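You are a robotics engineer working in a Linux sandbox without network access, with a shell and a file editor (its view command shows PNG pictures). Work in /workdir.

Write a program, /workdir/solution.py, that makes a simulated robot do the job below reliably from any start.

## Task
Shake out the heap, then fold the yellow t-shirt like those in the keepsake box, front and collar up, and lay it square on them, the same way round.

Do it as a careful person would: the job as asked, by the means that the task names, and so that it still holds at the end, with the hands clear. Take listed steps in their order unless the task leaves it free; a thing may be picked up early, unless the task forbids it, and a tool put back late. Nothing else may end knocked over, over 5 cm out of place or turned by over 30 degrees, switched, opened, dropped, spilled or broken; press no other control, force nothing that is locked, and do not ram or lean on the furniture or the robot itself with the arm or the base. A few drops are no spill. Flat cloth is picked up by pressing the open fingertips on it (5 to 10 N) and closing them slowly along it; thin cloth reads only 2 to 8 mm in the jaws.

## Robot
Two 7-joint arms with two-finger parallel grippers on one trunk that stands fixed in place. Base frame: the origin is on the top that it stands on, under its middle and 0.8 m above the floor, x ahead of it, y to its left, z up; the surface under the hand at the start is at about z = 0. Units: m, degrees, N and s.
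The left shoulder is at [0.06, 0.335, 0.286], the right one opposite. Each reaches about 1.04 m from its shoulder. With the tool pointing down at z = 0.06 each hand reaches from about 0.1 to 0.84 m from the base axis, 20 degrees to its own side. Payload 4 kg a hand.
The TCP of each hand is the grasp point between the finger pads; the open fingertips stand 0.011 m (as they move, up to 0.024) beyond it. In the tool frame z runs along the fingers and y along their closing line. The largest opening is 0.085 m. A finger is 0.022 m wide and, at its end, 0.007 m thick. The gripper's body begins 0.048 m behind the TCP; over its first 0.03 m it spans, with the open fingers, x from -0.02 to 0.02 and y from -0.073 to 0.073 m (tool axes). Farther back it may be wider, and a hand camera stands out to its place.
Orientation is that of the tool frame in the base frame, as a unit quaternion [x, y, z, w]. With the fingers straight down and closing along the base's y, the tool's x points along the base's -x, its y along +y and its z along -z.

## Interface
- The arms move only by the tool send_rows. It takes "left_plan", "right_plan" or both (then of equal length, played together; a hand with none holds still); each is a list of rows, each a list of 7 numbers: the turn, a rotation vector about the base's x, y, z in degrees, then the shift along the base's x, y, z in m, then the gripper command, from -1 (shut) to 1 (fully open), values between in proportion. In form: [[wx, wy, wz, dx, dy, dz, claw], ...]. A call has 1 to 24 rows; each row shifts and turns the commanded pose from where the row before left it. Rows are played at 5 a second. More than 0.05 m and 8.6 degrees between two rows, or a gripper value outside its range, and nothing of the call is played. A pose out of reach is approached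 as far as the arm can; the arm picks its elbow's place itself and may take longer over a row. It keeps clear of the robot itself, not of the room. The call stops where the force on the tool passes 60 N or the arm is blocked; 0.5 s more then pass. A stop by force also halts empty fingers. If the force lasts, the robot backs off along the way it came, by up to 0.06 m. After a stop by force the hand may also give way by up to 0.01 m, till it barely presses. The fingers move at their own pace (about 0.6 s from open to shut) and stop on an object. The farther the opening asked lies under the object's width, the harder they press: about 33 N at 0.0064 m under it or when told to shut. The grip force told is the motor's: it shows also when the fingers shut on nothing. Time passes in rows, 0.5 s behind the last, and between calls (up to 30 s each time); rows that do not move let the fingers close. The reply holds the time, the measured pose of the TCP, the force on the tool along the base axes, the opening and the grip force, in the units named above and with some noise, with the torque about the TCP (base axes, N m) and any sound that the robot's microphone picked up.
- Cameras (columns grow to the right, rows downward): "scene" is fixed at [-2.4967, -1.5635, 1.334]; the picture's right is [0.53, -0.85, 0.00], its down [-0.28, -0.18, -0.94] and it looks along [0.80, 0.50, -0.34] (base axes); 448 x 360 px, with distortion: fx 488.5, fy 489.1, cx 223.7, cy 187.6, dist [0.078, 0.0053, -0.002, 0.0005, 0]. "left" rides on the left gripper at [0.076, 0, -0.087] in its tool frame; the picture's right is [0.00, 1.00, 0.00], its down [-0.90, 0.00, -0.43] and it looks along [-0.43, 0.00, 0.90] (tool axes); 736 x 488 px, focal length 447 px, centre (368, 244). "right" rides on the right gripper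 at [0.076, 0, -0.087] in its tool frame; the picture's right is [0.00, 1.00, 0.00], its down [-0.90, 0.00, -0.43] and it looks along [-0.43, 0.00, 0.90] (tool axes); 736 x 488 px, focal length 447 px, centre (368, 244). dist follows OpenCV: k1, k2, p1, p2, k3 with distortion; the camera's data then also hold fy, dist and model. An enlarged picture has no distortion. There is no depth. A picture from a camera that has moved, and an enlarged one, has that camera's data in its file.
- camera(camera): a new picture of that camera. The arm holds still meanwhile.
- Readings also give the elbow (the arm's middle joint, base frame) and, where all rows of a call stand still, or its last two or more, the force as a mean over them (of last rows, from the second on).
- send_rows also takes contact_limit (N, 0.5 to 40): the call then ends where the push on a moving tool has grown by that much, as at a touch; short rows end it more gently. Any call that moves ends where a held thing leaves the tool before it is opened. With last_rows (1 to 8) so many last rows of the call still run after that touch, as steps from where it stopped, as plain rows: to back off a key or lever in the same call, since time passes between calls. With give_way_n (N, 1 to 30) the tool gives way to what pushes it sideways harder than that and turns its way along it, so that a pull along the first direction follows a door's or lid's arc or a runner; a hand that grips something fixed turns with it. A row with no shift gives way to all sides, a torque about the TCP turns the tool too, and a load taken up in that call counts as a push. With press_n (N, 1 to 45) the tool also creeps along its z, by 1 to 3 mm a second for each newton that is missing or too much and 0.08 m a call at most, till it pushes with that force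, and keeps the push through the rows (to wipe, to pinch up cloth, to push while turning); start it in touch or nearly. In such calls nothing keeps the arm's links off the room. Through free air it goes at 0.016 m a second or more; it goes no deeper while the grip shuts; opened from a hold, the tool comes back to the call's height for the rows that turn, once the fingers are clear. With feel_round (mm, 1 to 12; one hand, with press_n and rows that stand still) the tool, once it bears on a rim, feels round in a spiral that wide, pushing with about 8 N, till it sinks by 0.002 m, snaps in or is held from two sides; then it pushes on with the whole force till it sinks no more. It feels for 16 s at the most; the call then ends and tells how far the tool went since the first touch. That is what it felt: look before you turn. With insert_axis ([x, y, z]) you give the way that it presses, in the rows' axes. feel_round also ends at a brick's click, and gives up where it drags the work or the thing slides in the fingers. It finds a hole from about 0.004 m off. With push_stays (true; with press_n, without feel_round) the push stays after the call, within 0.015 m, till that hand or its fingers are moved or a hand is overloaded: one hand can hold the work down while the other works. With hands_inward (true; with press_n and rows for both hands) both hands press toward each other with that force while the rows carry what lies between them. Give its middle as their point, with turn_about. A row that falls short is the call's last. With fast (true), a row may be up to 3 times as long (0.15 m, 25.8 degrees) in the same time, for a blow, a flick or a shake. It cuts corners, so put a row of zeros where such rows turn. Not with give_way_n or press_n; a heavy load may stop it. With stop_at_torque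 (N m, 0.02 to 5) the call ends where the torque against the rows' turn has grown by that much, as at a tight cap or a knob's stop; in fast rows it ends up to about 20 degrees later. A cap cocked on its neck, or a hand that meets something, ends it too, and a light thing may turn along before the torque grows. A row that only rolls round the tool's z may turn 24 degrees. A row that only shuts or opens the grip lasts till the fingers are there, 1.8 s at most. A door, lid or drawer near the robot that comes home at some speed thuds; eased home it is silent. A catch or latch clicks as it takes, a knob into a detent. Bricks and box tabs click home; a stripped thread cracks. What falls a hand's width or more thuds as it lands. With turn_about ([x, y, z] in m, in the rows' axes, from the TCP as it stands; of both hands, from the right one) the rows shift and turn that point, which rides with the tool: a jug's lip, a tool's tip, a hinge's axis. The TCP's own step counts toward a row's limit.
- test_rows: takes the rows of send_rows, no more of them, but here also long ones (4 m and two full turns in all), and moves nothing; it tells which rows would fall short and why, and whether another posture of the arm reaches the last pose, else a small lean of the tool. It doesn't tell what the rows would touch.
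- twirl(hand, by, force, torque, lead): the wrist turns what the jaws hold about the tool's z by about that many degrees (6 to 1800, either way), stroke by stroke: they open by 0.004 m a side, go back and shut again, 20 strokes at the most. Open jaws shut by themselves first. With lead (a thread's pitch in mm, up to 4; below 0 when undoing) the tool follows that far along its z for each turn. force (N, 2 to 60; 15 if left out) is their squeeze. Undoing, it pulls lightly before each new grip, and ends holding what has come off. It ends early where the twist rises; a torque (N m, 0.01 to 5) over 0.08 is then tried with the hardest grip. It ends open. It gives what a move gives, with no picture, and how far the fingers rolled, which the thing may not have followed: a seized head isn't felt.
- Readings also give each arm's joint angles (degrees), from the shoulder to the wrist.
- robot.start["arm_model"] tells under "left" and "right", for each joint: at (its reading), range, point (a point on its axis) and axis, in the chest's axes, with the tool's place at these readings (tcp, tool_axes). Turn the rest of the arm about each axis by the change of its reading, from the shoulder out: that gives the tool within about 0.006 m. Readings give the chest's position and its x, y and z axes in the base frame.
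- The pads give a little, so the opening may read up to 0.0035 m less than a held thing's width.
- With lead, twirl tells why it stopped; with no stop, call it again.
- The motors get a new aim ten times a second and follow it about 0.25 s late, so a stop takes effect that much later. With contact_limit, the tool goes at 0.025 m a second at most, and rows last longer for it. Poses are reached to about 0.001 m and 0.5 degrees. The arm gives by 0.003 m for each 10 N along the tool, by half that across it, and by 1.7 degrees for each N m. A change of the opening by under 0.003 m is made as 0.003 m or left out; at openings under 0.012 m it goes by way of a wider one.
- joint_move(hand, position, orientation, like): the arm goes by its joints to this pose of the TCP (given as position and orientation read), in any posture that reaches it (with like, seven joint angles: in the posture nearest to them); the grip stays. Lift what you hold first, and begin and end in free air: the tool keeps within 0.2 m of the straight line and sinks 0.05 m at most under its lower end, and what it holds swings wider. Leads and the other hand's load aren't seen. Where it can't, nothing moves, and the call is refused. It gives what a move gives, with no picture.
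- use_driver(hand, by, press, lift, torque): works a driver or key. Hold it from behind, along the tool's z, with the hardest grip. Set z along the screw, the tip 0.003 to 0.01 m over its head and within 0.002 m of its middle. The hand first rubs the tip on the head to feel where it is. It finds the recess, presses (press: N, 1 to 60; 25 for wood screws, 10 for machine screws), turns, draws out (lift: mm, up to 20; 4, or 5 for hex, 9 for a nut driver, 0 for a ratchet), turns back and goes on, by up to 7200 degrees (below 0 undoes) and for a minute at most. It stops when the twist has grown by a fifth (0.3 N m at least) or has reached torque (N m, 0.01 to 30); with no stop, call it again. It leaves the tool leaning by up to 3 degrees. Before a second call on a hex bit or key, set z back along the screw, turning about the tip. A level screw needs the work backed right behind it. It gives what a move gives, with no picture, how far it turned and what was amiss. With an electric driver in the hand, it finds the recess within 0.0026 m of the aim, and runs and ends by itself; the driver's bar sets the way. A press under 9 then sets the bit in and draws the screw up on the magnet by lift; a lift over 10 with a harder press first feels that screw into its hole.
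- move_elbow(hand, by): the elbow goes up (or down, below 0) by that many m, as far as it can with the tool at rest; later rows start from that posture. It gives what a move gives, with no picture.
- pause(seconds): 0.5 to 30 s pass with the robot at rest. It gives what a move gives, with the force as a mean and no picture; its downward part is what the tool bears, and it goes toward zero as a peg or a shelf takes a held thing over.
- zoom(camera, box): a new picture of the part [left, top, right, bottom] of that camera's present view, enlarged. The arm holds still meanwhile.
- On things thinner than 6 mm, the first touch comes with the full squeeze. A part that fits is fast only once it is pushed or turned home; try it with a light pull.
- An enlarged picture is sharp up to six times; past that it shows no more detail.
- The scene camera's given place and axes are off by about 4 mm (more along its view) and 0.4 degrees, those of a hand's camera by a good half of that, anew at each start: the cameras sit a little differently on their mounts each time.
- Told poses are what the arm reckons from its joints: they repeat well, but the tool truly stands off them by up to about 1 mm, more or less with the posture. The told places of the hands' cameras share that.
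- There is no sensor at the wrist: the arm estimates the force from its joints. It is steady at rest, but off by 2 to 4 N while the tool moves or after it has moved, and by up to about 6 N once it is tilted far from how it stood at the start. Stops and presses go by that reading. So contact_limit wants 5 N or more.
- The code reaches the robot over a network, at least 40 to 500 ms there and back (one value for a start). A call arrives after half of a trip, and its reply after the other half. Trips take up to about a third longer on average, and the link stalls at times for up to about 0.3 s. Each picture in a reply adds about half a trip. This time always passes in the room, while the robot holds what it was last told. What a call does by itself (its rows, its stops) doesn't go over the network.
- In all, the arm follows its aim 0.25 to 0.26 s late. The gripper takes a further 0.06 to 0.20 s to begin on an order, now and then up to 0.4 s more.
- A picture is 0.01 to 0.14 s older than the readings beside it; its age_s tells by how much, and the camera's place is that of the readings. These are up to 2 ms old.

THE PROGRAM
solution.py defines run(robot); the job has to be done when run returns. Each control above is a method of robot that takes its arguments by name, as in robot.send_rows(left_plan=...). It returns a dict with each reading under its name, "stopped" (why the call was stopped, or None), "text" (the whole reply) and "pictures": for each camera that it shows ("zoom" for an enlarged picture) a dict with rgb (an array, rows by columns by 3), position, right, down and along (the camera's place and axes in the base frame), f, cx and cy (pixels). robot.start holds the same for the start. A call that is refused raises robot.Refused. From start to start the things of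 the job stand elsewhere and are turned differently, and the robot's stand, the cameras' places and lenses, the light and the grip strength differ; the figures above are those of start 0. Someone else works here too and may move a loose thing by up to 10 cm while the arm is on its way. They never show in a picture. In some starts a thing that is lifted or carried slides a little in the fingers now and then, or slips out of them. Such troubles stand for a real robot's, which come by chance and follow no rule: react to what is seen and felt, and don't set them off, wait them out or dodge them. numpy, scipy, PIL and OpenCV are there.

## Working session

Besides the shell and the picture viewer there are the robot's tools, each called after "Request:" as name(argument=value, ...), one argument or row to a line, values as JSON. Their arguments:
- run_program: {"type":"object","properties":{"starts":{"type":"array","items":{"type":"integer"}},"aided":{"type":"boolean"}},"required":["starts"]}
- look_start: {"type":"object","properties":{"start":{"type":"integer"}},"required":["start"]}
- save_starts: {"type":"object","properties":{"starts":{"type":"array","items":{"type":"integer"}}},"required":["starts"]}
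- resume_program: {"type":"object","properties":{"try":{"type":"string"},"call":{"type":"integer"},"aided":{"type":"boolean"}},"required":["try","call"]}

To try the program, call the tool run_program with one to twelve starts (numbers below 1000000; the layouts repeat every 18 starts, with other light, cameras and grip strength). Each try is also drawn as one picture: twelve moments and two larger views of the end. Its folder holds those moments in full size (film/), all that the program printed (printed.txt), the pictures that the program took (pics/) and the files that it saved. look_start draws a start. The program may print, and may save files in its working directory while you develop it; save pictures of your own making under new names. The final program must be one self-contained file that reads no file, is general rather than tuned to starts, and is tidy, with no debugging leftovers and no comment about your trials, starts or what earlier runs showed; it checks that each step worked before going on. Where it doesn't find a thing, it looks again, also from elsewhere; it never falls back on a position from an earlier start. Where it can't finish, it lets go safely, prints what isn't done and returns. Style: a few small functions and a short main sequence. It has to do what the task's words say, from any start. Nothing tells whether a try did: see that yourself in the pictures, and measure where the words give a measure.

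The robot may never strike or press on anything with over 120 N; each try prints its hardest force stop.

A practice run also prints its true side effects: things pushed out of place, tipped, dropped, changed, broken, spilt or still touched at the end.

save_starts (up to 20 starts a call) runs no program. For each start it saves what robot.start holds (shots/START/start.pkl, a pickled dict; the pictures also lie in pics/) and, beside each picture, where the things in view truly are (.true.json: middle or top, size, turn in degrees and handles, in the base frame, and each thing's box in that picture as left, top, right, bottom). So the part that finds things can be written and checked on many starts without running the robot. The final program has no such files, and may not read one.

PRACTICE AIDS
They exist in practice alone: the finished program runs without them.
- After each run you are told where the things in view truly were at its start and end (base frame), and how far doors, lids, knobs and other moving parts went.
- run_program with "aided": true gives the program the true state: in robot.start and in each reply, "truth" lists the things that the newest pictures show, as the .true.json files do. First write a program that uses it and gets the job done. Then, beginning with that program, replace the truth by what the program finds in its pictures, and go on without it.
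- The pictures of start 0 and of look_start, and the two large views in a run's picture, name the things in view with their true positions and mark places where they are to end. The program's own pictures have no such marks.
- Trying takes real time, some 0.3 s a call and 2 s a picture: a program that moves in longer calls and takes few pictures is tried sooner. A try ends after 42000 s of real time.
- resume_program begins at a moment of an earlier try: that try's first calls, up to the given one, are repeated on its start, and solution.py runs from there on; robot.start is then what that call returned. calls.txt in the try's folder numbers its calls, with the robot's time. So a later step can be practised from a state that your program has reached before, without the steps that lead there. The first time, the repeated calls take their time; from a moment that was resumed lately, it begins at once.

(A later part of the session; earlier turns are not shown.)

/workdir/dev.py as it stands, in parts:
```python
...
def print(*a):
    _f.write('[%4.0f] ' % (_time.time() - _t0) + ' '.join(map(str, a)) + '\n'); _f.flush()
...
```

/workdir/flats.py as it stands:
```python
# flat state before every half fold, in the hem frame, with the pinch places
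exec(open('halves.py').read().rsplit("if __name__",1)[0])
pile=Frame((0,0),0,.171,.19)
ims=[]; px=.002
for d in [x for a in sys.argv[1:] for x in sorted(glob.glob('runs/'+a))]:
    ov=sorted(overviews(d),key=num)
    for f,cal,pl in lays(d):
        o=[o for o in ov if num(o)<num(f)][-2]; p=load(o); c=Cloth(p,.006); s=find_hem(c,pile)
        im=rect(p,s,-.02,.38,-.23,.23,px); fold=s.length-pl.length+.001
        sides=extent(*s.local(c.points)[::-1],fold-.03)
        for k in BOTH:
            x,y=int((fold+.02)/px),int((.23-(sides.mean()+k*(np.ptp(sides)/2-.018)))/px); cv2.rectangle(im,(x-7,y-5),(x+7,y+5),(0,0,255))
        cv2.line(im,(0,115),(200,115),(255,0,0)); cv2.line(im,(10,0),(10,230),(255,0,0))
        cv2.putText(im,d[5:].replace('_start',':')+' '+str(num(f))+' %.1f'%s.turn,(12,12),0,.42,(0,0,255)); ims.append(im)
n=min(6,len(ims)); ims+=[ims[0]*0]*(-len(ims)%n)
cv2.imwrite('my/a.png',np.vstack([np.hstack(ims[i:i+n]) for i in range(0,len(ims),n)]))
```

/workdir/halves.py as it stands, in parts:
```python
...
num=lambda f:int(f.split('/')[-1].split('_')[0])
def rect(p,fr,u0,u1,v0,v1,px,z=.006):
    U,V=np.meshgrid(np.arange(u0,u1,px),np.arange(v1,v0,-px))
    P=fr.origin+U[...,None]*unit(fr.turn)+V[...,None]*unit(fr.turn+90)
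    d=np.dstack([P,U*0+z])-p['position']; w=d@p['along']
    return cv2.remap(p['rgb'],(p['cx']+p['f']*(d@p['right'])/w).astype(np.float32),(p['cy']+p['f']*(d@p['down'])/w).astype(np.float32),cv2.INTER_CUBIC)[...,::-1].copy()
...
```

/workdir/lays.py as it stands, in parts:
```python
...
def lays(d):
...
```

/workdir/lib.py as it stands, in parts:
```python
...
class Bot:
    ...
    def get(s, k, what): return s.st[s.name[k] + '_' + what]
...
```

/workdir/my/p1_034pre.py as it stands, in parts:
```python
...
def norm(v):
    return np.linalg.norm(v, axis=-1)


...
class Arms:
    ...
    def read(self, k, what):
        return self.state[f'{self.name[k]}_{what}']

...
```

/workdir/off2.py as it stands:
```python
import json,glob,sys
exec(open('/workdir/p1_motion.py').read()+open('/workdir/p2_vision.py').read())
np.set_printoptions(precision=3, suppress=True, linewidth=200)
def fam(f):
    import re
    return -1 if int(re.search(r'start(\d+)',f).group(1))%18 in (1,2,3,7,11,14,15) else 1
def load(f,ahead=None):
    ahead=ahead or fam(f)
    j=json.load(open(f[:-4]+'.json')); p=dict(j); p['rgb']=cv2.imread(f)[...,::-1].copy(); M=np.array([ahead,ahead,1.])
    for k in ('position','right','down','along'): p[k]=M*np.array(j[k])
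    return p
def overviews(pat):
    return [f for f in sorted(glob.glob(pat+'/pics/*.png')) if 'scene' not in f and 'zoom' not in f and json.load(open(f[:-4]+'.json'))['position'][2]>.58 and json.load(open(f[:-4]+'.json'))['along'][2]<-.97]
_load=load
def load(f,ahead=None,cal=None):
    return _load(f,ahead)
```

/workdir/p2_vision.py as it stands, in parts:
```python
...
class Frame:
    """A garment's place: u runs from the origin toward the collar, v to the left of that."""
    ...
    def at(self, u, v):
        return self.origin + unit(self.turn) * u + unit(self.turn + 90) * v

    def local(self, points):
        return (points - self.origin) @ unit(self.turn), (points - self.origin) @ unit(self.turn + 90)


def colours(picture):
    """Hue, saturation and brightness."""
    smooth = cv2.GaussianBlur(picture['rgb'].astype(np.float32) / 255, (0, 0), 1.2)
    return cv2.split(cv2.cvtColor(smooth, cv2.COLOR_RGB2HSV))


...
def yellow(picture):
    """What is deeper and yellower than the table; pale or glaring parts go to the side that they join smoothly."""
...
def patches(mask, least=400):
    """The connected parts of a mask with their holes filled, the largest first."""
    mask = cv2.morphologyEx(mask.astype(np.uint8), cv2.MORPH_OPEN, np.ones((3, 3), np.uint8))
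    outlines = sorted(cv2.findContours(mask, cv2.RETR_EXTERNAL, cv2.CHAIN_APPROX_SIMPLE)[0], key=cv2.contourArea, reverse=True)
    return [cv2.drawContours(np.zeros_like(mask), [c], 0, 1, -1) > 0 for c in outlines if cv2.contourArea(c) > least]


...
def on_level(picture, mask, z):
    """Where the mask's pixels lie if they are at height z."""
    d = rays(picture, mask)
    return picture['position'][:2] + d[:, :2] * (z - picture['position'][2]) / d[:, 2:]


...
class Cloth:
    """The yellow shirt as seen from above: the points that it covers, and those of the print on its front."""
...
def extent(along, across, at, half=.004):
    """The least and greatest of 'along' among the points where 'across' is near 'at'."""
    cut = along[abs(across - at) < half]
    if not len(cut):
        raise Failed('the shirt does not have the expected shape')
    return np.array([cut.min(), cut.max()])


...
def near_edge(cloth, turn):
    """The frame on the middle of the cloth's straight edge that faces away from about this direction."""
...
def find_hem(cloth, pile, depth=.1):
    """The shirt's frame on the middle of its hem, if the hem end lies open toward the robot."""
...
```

```bash
cd /workdir && python3 - <<'E'
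import glob,re,numpy as np
rows=[]
for f in sorted(glob.glob('runs/03[2-4]*/log.txt')):
    for l in open(f):
        m=re.findall(r'[+-]1:\[([^\]]*)\]\[([^\]]*)\] F\[([^\]]*)\]',l)
        if len(m)==2 and 'goal' not in l:
            P=[np.array(x[0].split(),float) for x in m]; H=[np.array(x[1].split(),float) for x in m]; F=[np.array(x[2].split(),float) for x in m]
            if max(np.hypot(*F[0][:2]),np.hypot(*F[1][:2]))>9: rows.append((f[5:17],l.split()[1] if l[1]!=' ' else l.split()[2],round(np.linalg.norm(P[0]-P[1]),3),P[0],H[0],F[0],F[1]))
for r in rows: print(*r)
sp=[]
for f in sorted(glob.glob('runs/03[2-4]*/log.txt')):
    for l in open(f):
        m=re.findall(r'[+-]1:\[([^\]]*)\]\[([^\]]*)\] F\[([^\]]*)\]',l)
        if len(m)==2 and ' hover:' in l:
            P=[np.array(x[0].split(),float) for x in m]
            if np.linalg.norm(P[0]-P[1])<.17: sp.append((round(float(np.linalg.norm(P[0]-P[1])),3),f[14:17],float(m[0][2].split()[1])))
print(sorted(sp))
E
grep -h free_limit runs/034_start245/log.txt; python3 - <<'E'
import cv2
a=cv2.imread('/workdir/runs/034_start245/top0134.png'); b=cv2.imread('/workdir/runs/034_start245/top0164.png')
import numpy as np
cv2.imwrite('/workdir/my/a.png',cv2.resize(np.hstack([a,b]),None,fx=1.5,fy=1.5))
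E
```

```text
032_start200 pinch:187 0.463 [0.431 0.285 0.007] [ 6.  1. -1.] [-2.4 -9.  15.6] [-0.1 -1.1  9. ]
032_start204 take_lowest:641 0.26 [0.321 0.227 0.25 ] [-90.   0. -90.] [ 7.7  5.5 -1. ] [ 1.6 -3.2 -0.4]
032_start204 take_lowest:641 0.401 [0.32  0.227 0.251] [-90.   0. -90.] [8.4 5.3 1.3] [ 2.8 -3.1 -2.5]
032_start204 take_lowest:641 0.33 [0.32  0.227 0.25 ] [-90.   1. -90.] [6.8 5.9 0.9] [ 1.8 -2.5 -0.7]
032_start209 carry:563 0.247 [0.459 0.169 0.364] [ 0. 15.  0.] [ 0.7 -7.7  1.9] [-2.   8.8  2.4]
032_start209 carry:563 0.25 [0.093 0.17  0.009] [  0. -15.   0.] [  1.8 -10.3   3.3] [-0.2  9.   0.4]
033_start223 carry:573 0.228 [0.459 0.159 0.364] [ 0. 15.  0.] [ -1.7 -10.   -0.1] [2.4 6.9 2.2]
033_start223 carry:573 0.231 [0.092 0.161 0.009] [  0. -15.   0.] [ -0.8 -10.2   1.2] [0.7 7.2 1.5]
033_start227 carry:573 0.231 [0.093 0.161 0.01 ] [  0. -15.   0.] [ 1.9 -9.3  0.9] [1.6 8.1 1.5]
034_start236 hover:177 0.126 [0.237 0.07  0.037] [ 5.  3. -1.] [ 2.8 17.9  1.3] [ -4.6 -15.8   0.7]
034_start237 carry:568 0.235 [0.093 0.163 0.009] [  0. -14.   0.] [-0.5 -8.8  1.4] [ 1.1 11.   2.7]
034_start237 carry:568 0.233 [0.459 0.161 0.364] [ 0. 15.  0.] [ 0.3 -9.6  0. ] [-0.   9.2  0.8]
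034_start237 carry:568 0.238 [0.095 0.165 0.009] [  0. -14.   0.] [ -0.  -12.4   2.2] [ 2.8 15.5  0.4]
034_start238 carry:568 0.231 [0.139 0.161 0.01 ] [  0. -24.   0.] [ 3.7 -9.   4.6] [0.5 6.6 2.3]
034_start239 hover:177 0.117 [ 0.294 -0.03   0.037] [ 4.  3. -1.] [ 6.4 19.5 -0.5] [ -3.6 -17.4   0.5]
034_start239 pinch:185 0.119 [ 0.295 -0.031  0.001] [ 5.  3. -1.] [ 8.1 37.2 14.2] [ -9.  -32.9   9.6]
[(0.117, '239', 19.5), (0.126, '236', 17.9), (0.13, '216', 1.7), (0.13, '239', 0.6), (0.133, '209', -0.0), (0.133, '224', -1.1), (0.133, '241', -1.1), (0.135, '221', -0.4), (0.135, '247', 0.2), (0.136, '237', 0.1), (0.137, '227', -1.3), (0.137, '231', -0.5), (0.138, '218', -0.7), (0.138, '243', 0.6), (0.138, '250', 0.4), (0.139, '223', -0.0), (0.139, '228', 0.0), (0.14, '222', 0.5), (0.14, '245', -0.2), (0.14, '245', 0.3), (0.142, '200', 1.0), (0.142, '241', -0.5), (0.142, '244', 0.8), (0.143, '208', 0.5), (0.143, '217', 1.3), (0.143, '230', 0.1), (0.143, '238', -1.2), (0.143, '248', 1.3), (0.143, '250', 2.0), (0.144, '204', 0.9), (0.145, '238', -1.8), (0.146, '233', 2.8), (0.147, '205', 1.3), (0.147, '207', 1.6), (0.147, '213', 0.3), (0.15, '203', -1.0), (0.15, '203', -1.0), (0.151, '201', -0.4), (0.154, '244', 1.5), (0.158, '202', -1.2)]
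[  86] >> free_limit 0.4450000000000001
```

View /workdir/my/a.png

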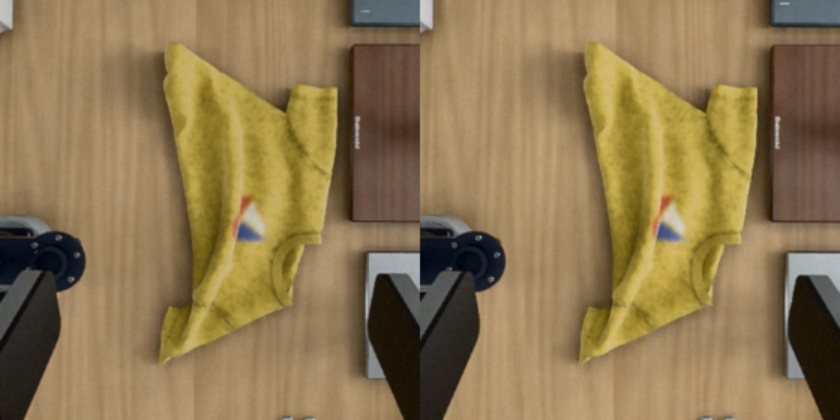

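```bash
cd /workdir
cat > axis.py <<'E'
exec(open('halves.py').read().rsplit("if __name__",1)[0])
pile=Frame((0,0),0,.171,.19)
Q={'034:216':'B','034:236':'B','034:237':'m','034:238':'gg','034:239':'B','034:241':'BB','034:243':'m','034:244':'mB','034:245':'gg','034:247':'g','034:248':'g','034:250':'mm','033:218':'m','033:221':'B'}
def mid(x): return (np.percentile(x,.5)+np.percentile(x,99.5))/2
for d in [x for a in sys.argv[1:] for x in sorted(glob.glob('runs/'+a))]:
    ov=sorted(overviews(d),key=num); name=d[5:].replace('_start',':')
    for i,(f,cal,pl) in enumerate(lays(d)):
        o=[o for o in ov if num(o)<num(f)]; p=load(o[-2]); c=Cloth(p,.006); s=find_hem(c,pile)
        u,v=s.local(c.points); mu,mv=s.local(c.mark); us=np.arange(.04,.145,.02)
        E=np.array([extent(v,u,x) for x in us]); col=extent(v,u,s.length-.022).mean()
        side=np.degrees(np.polyfit(us,E.mean(1),1)[0])
        X=np.r_[us,mid(mu),s.length-.022]; Y=np.r_[E.mean(1),mid(mv),col]; W=np.r_[np.ones(len(us)),2,1.4]
        k=np.polyfit(X,Y,1,w=W); ang=np.degrees(k[0]); res=abs(np.polyval(k,X)-Y).max()
        up=np.degrees((col-E[-2:].mean())/(s.length-.022-.13))
        b=Frame(s.at(0,k[1]),s.turn+ang); u,v=b.local(c.points); mu,mv=b.local(c.mark); pu=mid(mu)
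        h=Cloth(load(o[-1]),.006); hf=near_edge(h,0); hu,hv=hf.local(h.points); hmu,hmv=hf.local(h.mark)
        print(name,Q.get(name,'g' if '033' in d else '??')[i],'ang %+.1f side %+.1f up %+.1f res %.3f'%(ang,side,up,res),'A %.4f w %.3f'%(c.area,np.ptp(E,axis=1).mean()),'pu %.3f tip-p %.3f sh-p %.3f %.3f'%(pu,u.max()-pu,extent(u,v,-.0835)[1]-pu,extent(u,v,.0835)[1]-pu),'hem',(1e3*np.array([extent(u,v,x)[0] for x in (-.12,-.06,.06,.12)])).round(),
          '| half pu %.3f pv %+.3f L-p %.3f out-p %.3f'%(mid(hmu),mid(hmv),hf.length-mid(hmu),extent(hu,hv,mid(hmv)-.0835)[1]-mid(hmu)),'mk %.3f %.3f'%(np.ptp(hmu),np.ptp(hmv)))
E
python3 axis.py '034*' '033*'
```

```text
034:216 B ang -3.0 side -5.8 up -2.5 res 0.004 A 0.1030 w 0.278 pu 0.254 tip-p 0.126 sh-p 0.107 0.100 hem [31.  4. -2. -9.] | half pu 0.065 pv +0.000 L-p 0.120 out-p 0.109 mk 0.056 0.054
034:236 B ang -4.4 side -6.7 up -1.9 res 0.010 A 0.1093 w 0.285 pu 0.252 tip-p 0.125 sh-p 0.110 0.104 hem [13. 25. -3. -3.] | half pu 0.071 pv -0.005 L-p 0.130 out-p 0.101 mk 0.059 0.055
034:237 m ang -0.2 side +0.2 up +0.3 res 0.003 A 0.1078 w 0.280 pu 0.258 tip-p 0.125 sh-p 0.103 0.107 hem [ 0. 18.  0. 10.] | half pu 0.077 pv -0.000 L-p 0.122 out-p 0.105 mk 0.056 0.052
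034:238 g ang +1.0 side +6.4 up -1.4 res 0.007 A 0.1064 w 0.289 pu 0.234 tip-p 0.131 sh-p 0.108 0.103 hem [-1. -3.  1.  6.] | half pu 0.063 pv -0.000 L-p 0.134 out-p 0.126 mk 0.058 0.053
034:238 g ang -0.5 side +2.5 up -1.9 res 0.004 A 0.1159 w 0.294 pu 0.265 tip-p 0.126 sh-p 0.107 0.108 hem [ 6. -0. -0. -6.] | half pu 0.067 pv +0.001 L-p 0.129 out-p 0.121 mk 0.059 0.055
034:239 B ang -3.1 side -11.6 up +4.1 res 0.027 A 0.1046 w 0.290 pu 0.240 tip-p 0.130 sh-p 0.105 0.108 hem [19.  4. -5.  3.] | half pu 0.061 pv -0.008 L-p 0.134 out-p 0.118 mk 0.055 0.054
034:241 B ang -4.1 side -3.9 up -2.6 res 0.007 A 0.1036 w 0.277 pu 0.244 tip-p 0.132 sh-p 0.116 0.107 hem [26. 22. -3.  1.] | half pu 0.061 pv +0.010 L-p 0.136 out-p 0.122 mk 0.052 0.053
034:241 B ang +1.4 side +2.1 up +0.4 res 0.004 A 0.1060 w 0.270 pu 0.249 tip-p 0.133 sh-p 0.111 0.111 hem [22. 10.  3. 18.] | half pu 0.057 pv -0.004 L-p 0.135 out-p 0.120 mk 0.057 0.050
034:243 m ang +3.0 side +9.2 up +0.2 res 0.009 A 0.1056 w 0.295 pu 0.234 tip-p 0.131 sh-p 0.107 0.108 hem [ 3. -4.  1. 17.] | half pu 0.057 pv -0.009 L-p 0.133 out-p 0.124 mk 0.057 0.049
034:244 m ang -1.3 side +1.2 up -2.3 res 0.004 A 0.1072 w 0.293 pu 0.238 tip-p 0.131 sh-p 0.111 0.106 hem [ 3.  1. -1.  9.] | half pu 0.054 pv +0.003 L-p 0.135 out-p 0.132 mk 0.055 0.053
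034:244 B ang -4.7 side -11.2 up -0.5 res 0.013 A 0.0958 w 0.275 pu 0.212 tip-p 0.131 sh-p 0.114 0.109 hem [ 49.   4.  -5. -11.] | half pu 0.057 pv +0.009 L-p 0.144 out-p 0.144 mk 0.057 0.053
034:245 g ang -1.4 side +1.3 up -2.1 res 0.003 A 0.0996 w 0.282 pu 0.226 tip-p 0.131 sh-p 0.111 0.109 hem [ 6. 24. -4.  5.] | half pu 0.068 pv +0.001 L-p 0.132 out-p 0.120 mk 0.057 0.052
034:245 g ang -1.2 side -3.2 up -0.6 res 0.003 A 0.1023 w 0.284 pu 0.255 tip-p 0.125 sh-p 0.106 0.106 hem [ 8. 30. -1. -7.] | half pu 0.073 pv -0.010 L-p 0.125 out-p 0.111 mk 0.056 0.051
034:247 g ang -1.5 side -2.3 up -0.4 res 0.005 A 0.1080 w 0.276 pu 0.248 tip-p 0.129 sh-p 0.108 0.107 hem [25.  4. -6. -1.] | half pu 0.067 pv +0.019 L-p 0.131 out-p 0.112 mk 0.052 0.053
034:248 g ang -3.7 side -1.0 up -4.1 res 0.004 A 0.0985 w 0.278 pu 0.243 tip-p 0.127 sh-p 0.111 0.101 hem [ 8. 40. -2. 18.] | half pu 0.066 pv -0.020 L-p 0.127 out-p 0.122 mk 0.056 0.053
034:250 m ang -3.9 side -4.9 up -2.3 res 0.006 A 0.1082 w 0.284 pu 0.248 tip-p 0.128 sh-p 0.112 0.107 hem [ 13.   4.  -2. -12.] | half pu 0.060 pv +0.008 L-p 0.132 out-p 0.128 mk 0.056 0.053
034:250 m ang +1.0 side +2.2 up -0.0 res 0.004 A 0.1111 w 0.286 pu 0.255 tip-p 0.131 sh-p 0.112 0.113 hem [-2. -2.  1. -6.] | half pu 0.055 pv -0.013 L-p 0.135 out-p 0.132 mk 0.056 0.052
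033:217 g ang +0.6 side +3.7 up -1.1 res 0.005 A 0.1035 w 0.280 pu 0.234 tip-p 0.133 sh-p 0.110 0.108 hem [ 0. 13.  2.  6.] | half pu 0.067 pv +0.005 L-p 0.129 out-p 0.121 mk 0.055 0.051
033:218 m ang -4.7 side -6.1 up -3.1 res 0.007 A 0.1029 w 0.276 pu 0.247 tip-p 0.128 sh-p 0.112 0.105 hem [  8.  28.  -6. -11.] | half pu 0.065 pv -0.010 L-p 0.127 out-p 0.113 mk 0.056 0.051
033:221 B ang -3.8 side -4.5 up -2.9 res 0.004 A 0.1110 w 0.289 pu 0.255 tip-p 0.124 sh-p 0.113 0.102 hem [ 4.  5. -5. -8.] | half pu 0.061 pv +0.005 L-p 0.128 out-p 0.118 mk 0.055 0.052
033:222 g ang -1.4 side -2.1 up -2.1 res 0.003 A 0.1104 w 0.282 pu 0.256 tip-p 0.126 sh-p 0.114 0.108 hem [16.  3. -3. -3.] | half pu 0.074 pv +0.002 L-p 0.129 out-p 0.114 mk 0.057 0.052
033:223 g ang -2.7 side -1.1 up -3.6 res 0.003 A 0.1119 w 0.285 pu 0.255 tip-p 0.131 sh-p 0.109 0.101 hem [ 5. 25. -1. -9.] | half pu 0.061 pv -0.011 L-p 0.126 out-p 0.120 mk 0.054 0.053
033:224 g ang +0.1 side +2.8 up -1.3 res 0.005 A 0.1015 w 0.282 pu 0.239 tip-p 0.127 sh-p 0.104 0.101 hem [-1. -1.  1.  3.] | half pu 0.069 pv +0.005 L-p 0.124 out-p 0.109 mk 0.058 0.051
033:227 g ang +1.8 side +7.5 up -0.7 res 0.006 A 0.1064 w 0.288 pu 0.238 tip-p 0.129 sh-p 0.105 0.104 hem [-4. 15.  2. 16.] | half pu 0.059 pv -0.005 L-p 0.129 out-p 0.122 mk 0.058 0.054
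033:228 g ang +0.9 side +3.7 up -1.2 res 0.007 A 0.1025 w 0.280 pu 0.235 tip-p 0.129 sh-p 0.108 0.103 hem [-3. -4.  2. 17.] | half pu 0.063 pv +0.003 L-p 0.127 out-p 0.119 mk 0.057 0.054
033:230 g ang -1.0 side +1.4 up -2.6 res 0.005 A 0.1069 w 0.293 pu 0.233 tip-p 0.132 sh-p 0.112 0.104 hem [ 2. 23.  0. -2.] | half pu 0.070 pv -0.005 L-p 0.132 out-p 0.119 mk 0.058 0.054
033:231 g ang -1.9 side -4.2 up -1.5 res 0.005 A 0.1032 w 0.285 pu 0.234 tip-p 0.128 sh-p 0.109 0.101 hem [ 5. 22. -1. -4.] | half pu 0.058 pv +0.008 L-p 0.130 out-p 0.123 mk 0.055 0.052
033:233 g ang -1.4 side +4.5 up -3.1 res 0.007 A 0.1082 w 0.289 pu 0.253 tip-p 0.121 sh-p 0.105 0.097 hem [ 3.  1. -2.  6.] | half pu 0.078 pv -0.004 L-p 0.123 out-p 0.107 mk 0.058 0.055
```

```bash
cd /workdir && cat > flats2.py <<'E'
# before / after the hem lay, in the work frame; args RUN:START:LAYINDEX
exec(open('halves.py').read().rsplit("if __name__",1)[0])
pile=Frame((0,0),0,.171,.19); px=.0015; ims=[]
for a in sys.argv[1:]:
    r,s,i=a.split(':'); d=f'runs/{r}_start{s}'; f=lays(d)[int(i)][0]; ov=[o for o in sorted(overviews(d),key=num) if num(o)<num(f)]
    pair=[]
    for o in ov[-3:-1]:
        p=load(o); im=rect(p,Frame((0,0),0),.04,.49,-.18,.29,px)
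        g=cv2.cvtColor(im,cv2.COLOR_BGR2GRAY).astype(np.float32); g=cv2.GaussianBlur(g,(0,0),1.2); g=np.clip(150+500*(g/cv2.GaussianBlur(g,(0,0),25)-1),0,255)
        m=rect(dict(p,rgb=np.dstack([yellow(p)*np.uint8(255)]*3)),Frame((0,0),0),.04,.49,-.18,.29,px)[...,0]>128
        im[m]=np.dstack([g*.6,g,g])[m].astype(np.uint8)
        if o==ov[-3]:
            c=Cloth(p,.006); sh=find_hem(c,pile); u,v=sh.local(c.points); inset=sh.width/2-.036
            for k in BOTH:
                q=sh.at(extent(u,v,k*inset)[0]+.017,k*inset); cv2.circle(im,(int((q[0]-.04)/px),int((.29-q[1])/px)),4,(0,0,255),-1)
        cv2.putText(im,a,(2,12),0,.42,(0,0,255)); pair.append(im)
    ims.append(np.hstack(pair))
ims+=[ims[0]*0]*(len(ims)%2)
cv2.imwrite('my/a.png',np.vstack([np.hstack(ims[i:i+2]) for i in range(0,len(ims),2)]))
E
python3 flats2.py 034:236:0 034:239:0 034:241:0 034:244:1 033:218:0 033:221:0 034:243:0 034:250:0
```

```text
(no output)
```

View /workdir/my/a.png

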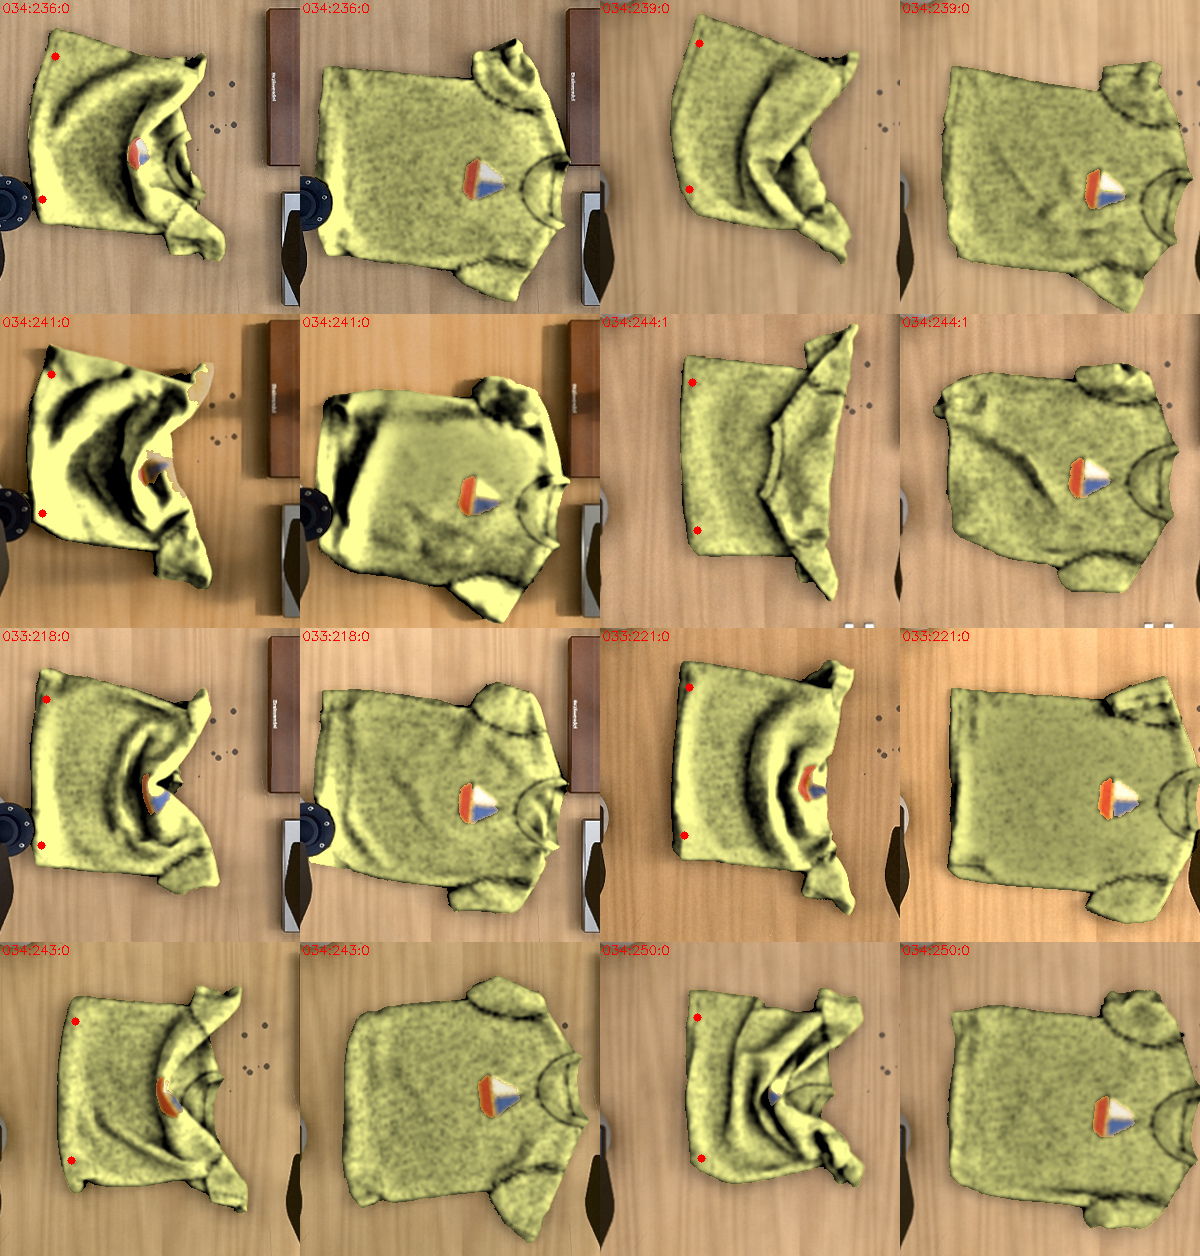

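```bash
cd /workdir && cat > axis2.py <<'E'
exec(open('halves.py').read().rsplit("if __name__",1)[0])
pile=Frame((0,0),0,.171,.19)
skew=[-4.3,-7.2,1.1,5.4,0,-13,-13.7,4.3,8.7,-.7,-6.8,5.4,-1.1,-2.9,1.4,-6.5,1.8]
# 033: collar minus fold centre, px
skew+=[.36*x for x in (194-184,190-202,187-193,194-196,198-198,191-188,(706+470)/2-570,(700+462)/2-567,(706+457)/2-574,(692+455)/2-574,(694+452)/2-582)]
def mid(x): return (np.percentile(x,.5)+np.percentile(x,99.5))/2
R=[];import pickle;store=[]
for d in [x for a in ('034*','033*') for x in sorted(glob.glob('runs/'+a))]:
    ov=sorted(overviews(d),key=num); name=d[5:].replace('_start',':')
    for i,(f,cal,pl) in enumerate(lays(d)):
        o=[o for o in ov if num(o)<num(f)]; p=load(o[-2]); c=Cloth(p,.006); s=find_hem(c,pile); store.append((name,o[-2],o[-1],f))
        u,v=s.local(c.points); mu,mv=s.local(c.mark); us=np.arange(.04,.155,.01)
        E=np.array([extent(v,u,x) for x in us]); m=E.mean(1)
        side=np.degrees(np.polyfit(us,m,1)[0])
        wp=np.degrees((mid(mv)-m.mean())/(mid(mu)-us.mean()))
        hue,sat,val=colours(p); red=on_level(p,patches(((hue<18)|(hue>340))&(sat>.45)&patches(yellow(p))[0],50)[0],.006); ru,rv=s.local(red)
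        C=np.cov(ru,rv); hull=np.degrees(.5*np.arctan2(-2*C[0,1],C[1,1]-C[0,0]))
        # shoulders about the print
        b=Frame(s.at(mid(mu),mid(mv)),s.turn+wp); bu,bv=b.local(c.points)
        sh=wp+np.degrees(np.median([(extent(bu,bv,-x)[1]-extent(bu,bv,x)[1])/(2*x) for x in (.07,.08,.09,.1,.11)]))
        R.append([side,wp,hull,sh]); print(name,'skew %+5.1f'%skew[len(R)-1],np.round(R[-1],1))
pickle.dump(store,open('my/flats.pkl','wb'))
R=np.array(R); y=np.array(skew)
for cols in ([0],[1],[2],[3],[0,1],[0,2],[0,3],[1,2],[0,1,2,3]):
    A=np.c_[R[:,cols],np.ones(len(y))]; k=np.linalg.lstsq(A,y,rcond=None)[0]; print(cols,k.round(2),'rms',np.std(y-A@k).round(2),'of',y.std().round(2))
E
python3 axis2.py
```

```text
034:216 skew  -4.3 [-5.3 -3.  -4.4 -0.3]
034:236 skew  -7.2 [-6.5 -7.9 -8.6 -7.7]
034:237 skew  +1.1 [ 0.1 -1.2  0.1 -2.4]
034:238 skew  +5.4 [6.5 3.1 4.8 5.1]
034:238 skew  +0.0 [2.7 0.3 0.5 0.9]
034:239 skew -13.0 [-11.7 -13.4 -11.9 -14.9]
034:241 skew -13.7 [-4.4 -7.1 -8.8 -5.9]
034:241 skew  +4.3 [2.6 2.9 5.2 3.2]
034:243 skew  +8.7 [8.7 5.3 8.9 6.7]
034:244 skew  -0.7 [ 0.9 -0.7  0.4  2. ]
034:244 skew  -6.8 [-11.5 -10.9  -9.1 -10. ]
034:245 skew  +5.4 [ 1.1 -1.6  2.   0.4]
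034:245 skew  -1.1 [-2.7 -1.5 -1.2 -0.5]
034:247 skew  -2.9 [-2.5 -3.4 -4.9 -2.9]
034:248 skew  +1.4 [-1.6 -4.2 -1.2 -0.6]
034:250 skew  -6.5 [-5.  -6.3 -5.3 -4.5]
034:250 skew  +1.8 [2.2 2.4 2.4 2.8]
033:217 skew  +3.6 [3.4 2.3 1.6 4.4]
033:218 skew  -4.3 [-6.  -7.3 -0.7 -5. ]
033:221 skew  -2.2 [-4.3 -5.2 -4.3 -2.9]
033:222 skew  -0.7 [-1.5 -0.3 -1.4  2.3]
033:223 skew  +0.0 [-1.1 -1.9 -1.8  1. ]
033:224 skew  +1.1 [ 2.7  1.6 -0.7  3.3]
033:227 skew  +6.5 [7.4 3.5 4.1 4.7]
033:228 skew  +5.0 [3.8 3.8 2.3 6.1]
033:230 skew  +2.7 [1.4 1.  2.8 4.1]
033:231 skew  -0.2 [-3.4 -1.6 -0.   0.5]
033:233 skew  -3.2 [ 4.2 -1.2 -0.5  1. ]
[0] [ 0.9  -0.07] rms 2.88 of 5.32
[1] [1.04 1.24] rms 2.48 of 5.32
[2] [1.06 0.42] rms 1.92 of 5.32
[3] [ 0.94 -0.41] rms 2.58 of 5.32
[0, 1] [0.1  0.94 1.11] rms 2.48 of 5.32
[0, 2] [0.04 1.02 0.4 ] rms 1.92 of 5.32
[0, 3] [ 0.29  0.68 -0.29] rms 2.51 of 5.32
[1, 2] [0.23 0.86 0.63] rms 1.88 of 5.32
[0, 1, 2, 3] [-0.14  0.23  0.88  0.11  0.6 ] rms 1.86 of 5.32
```

```bash
cd /workdir; python3 diag2.py 1 '034*'
```

```text
(no output)
```

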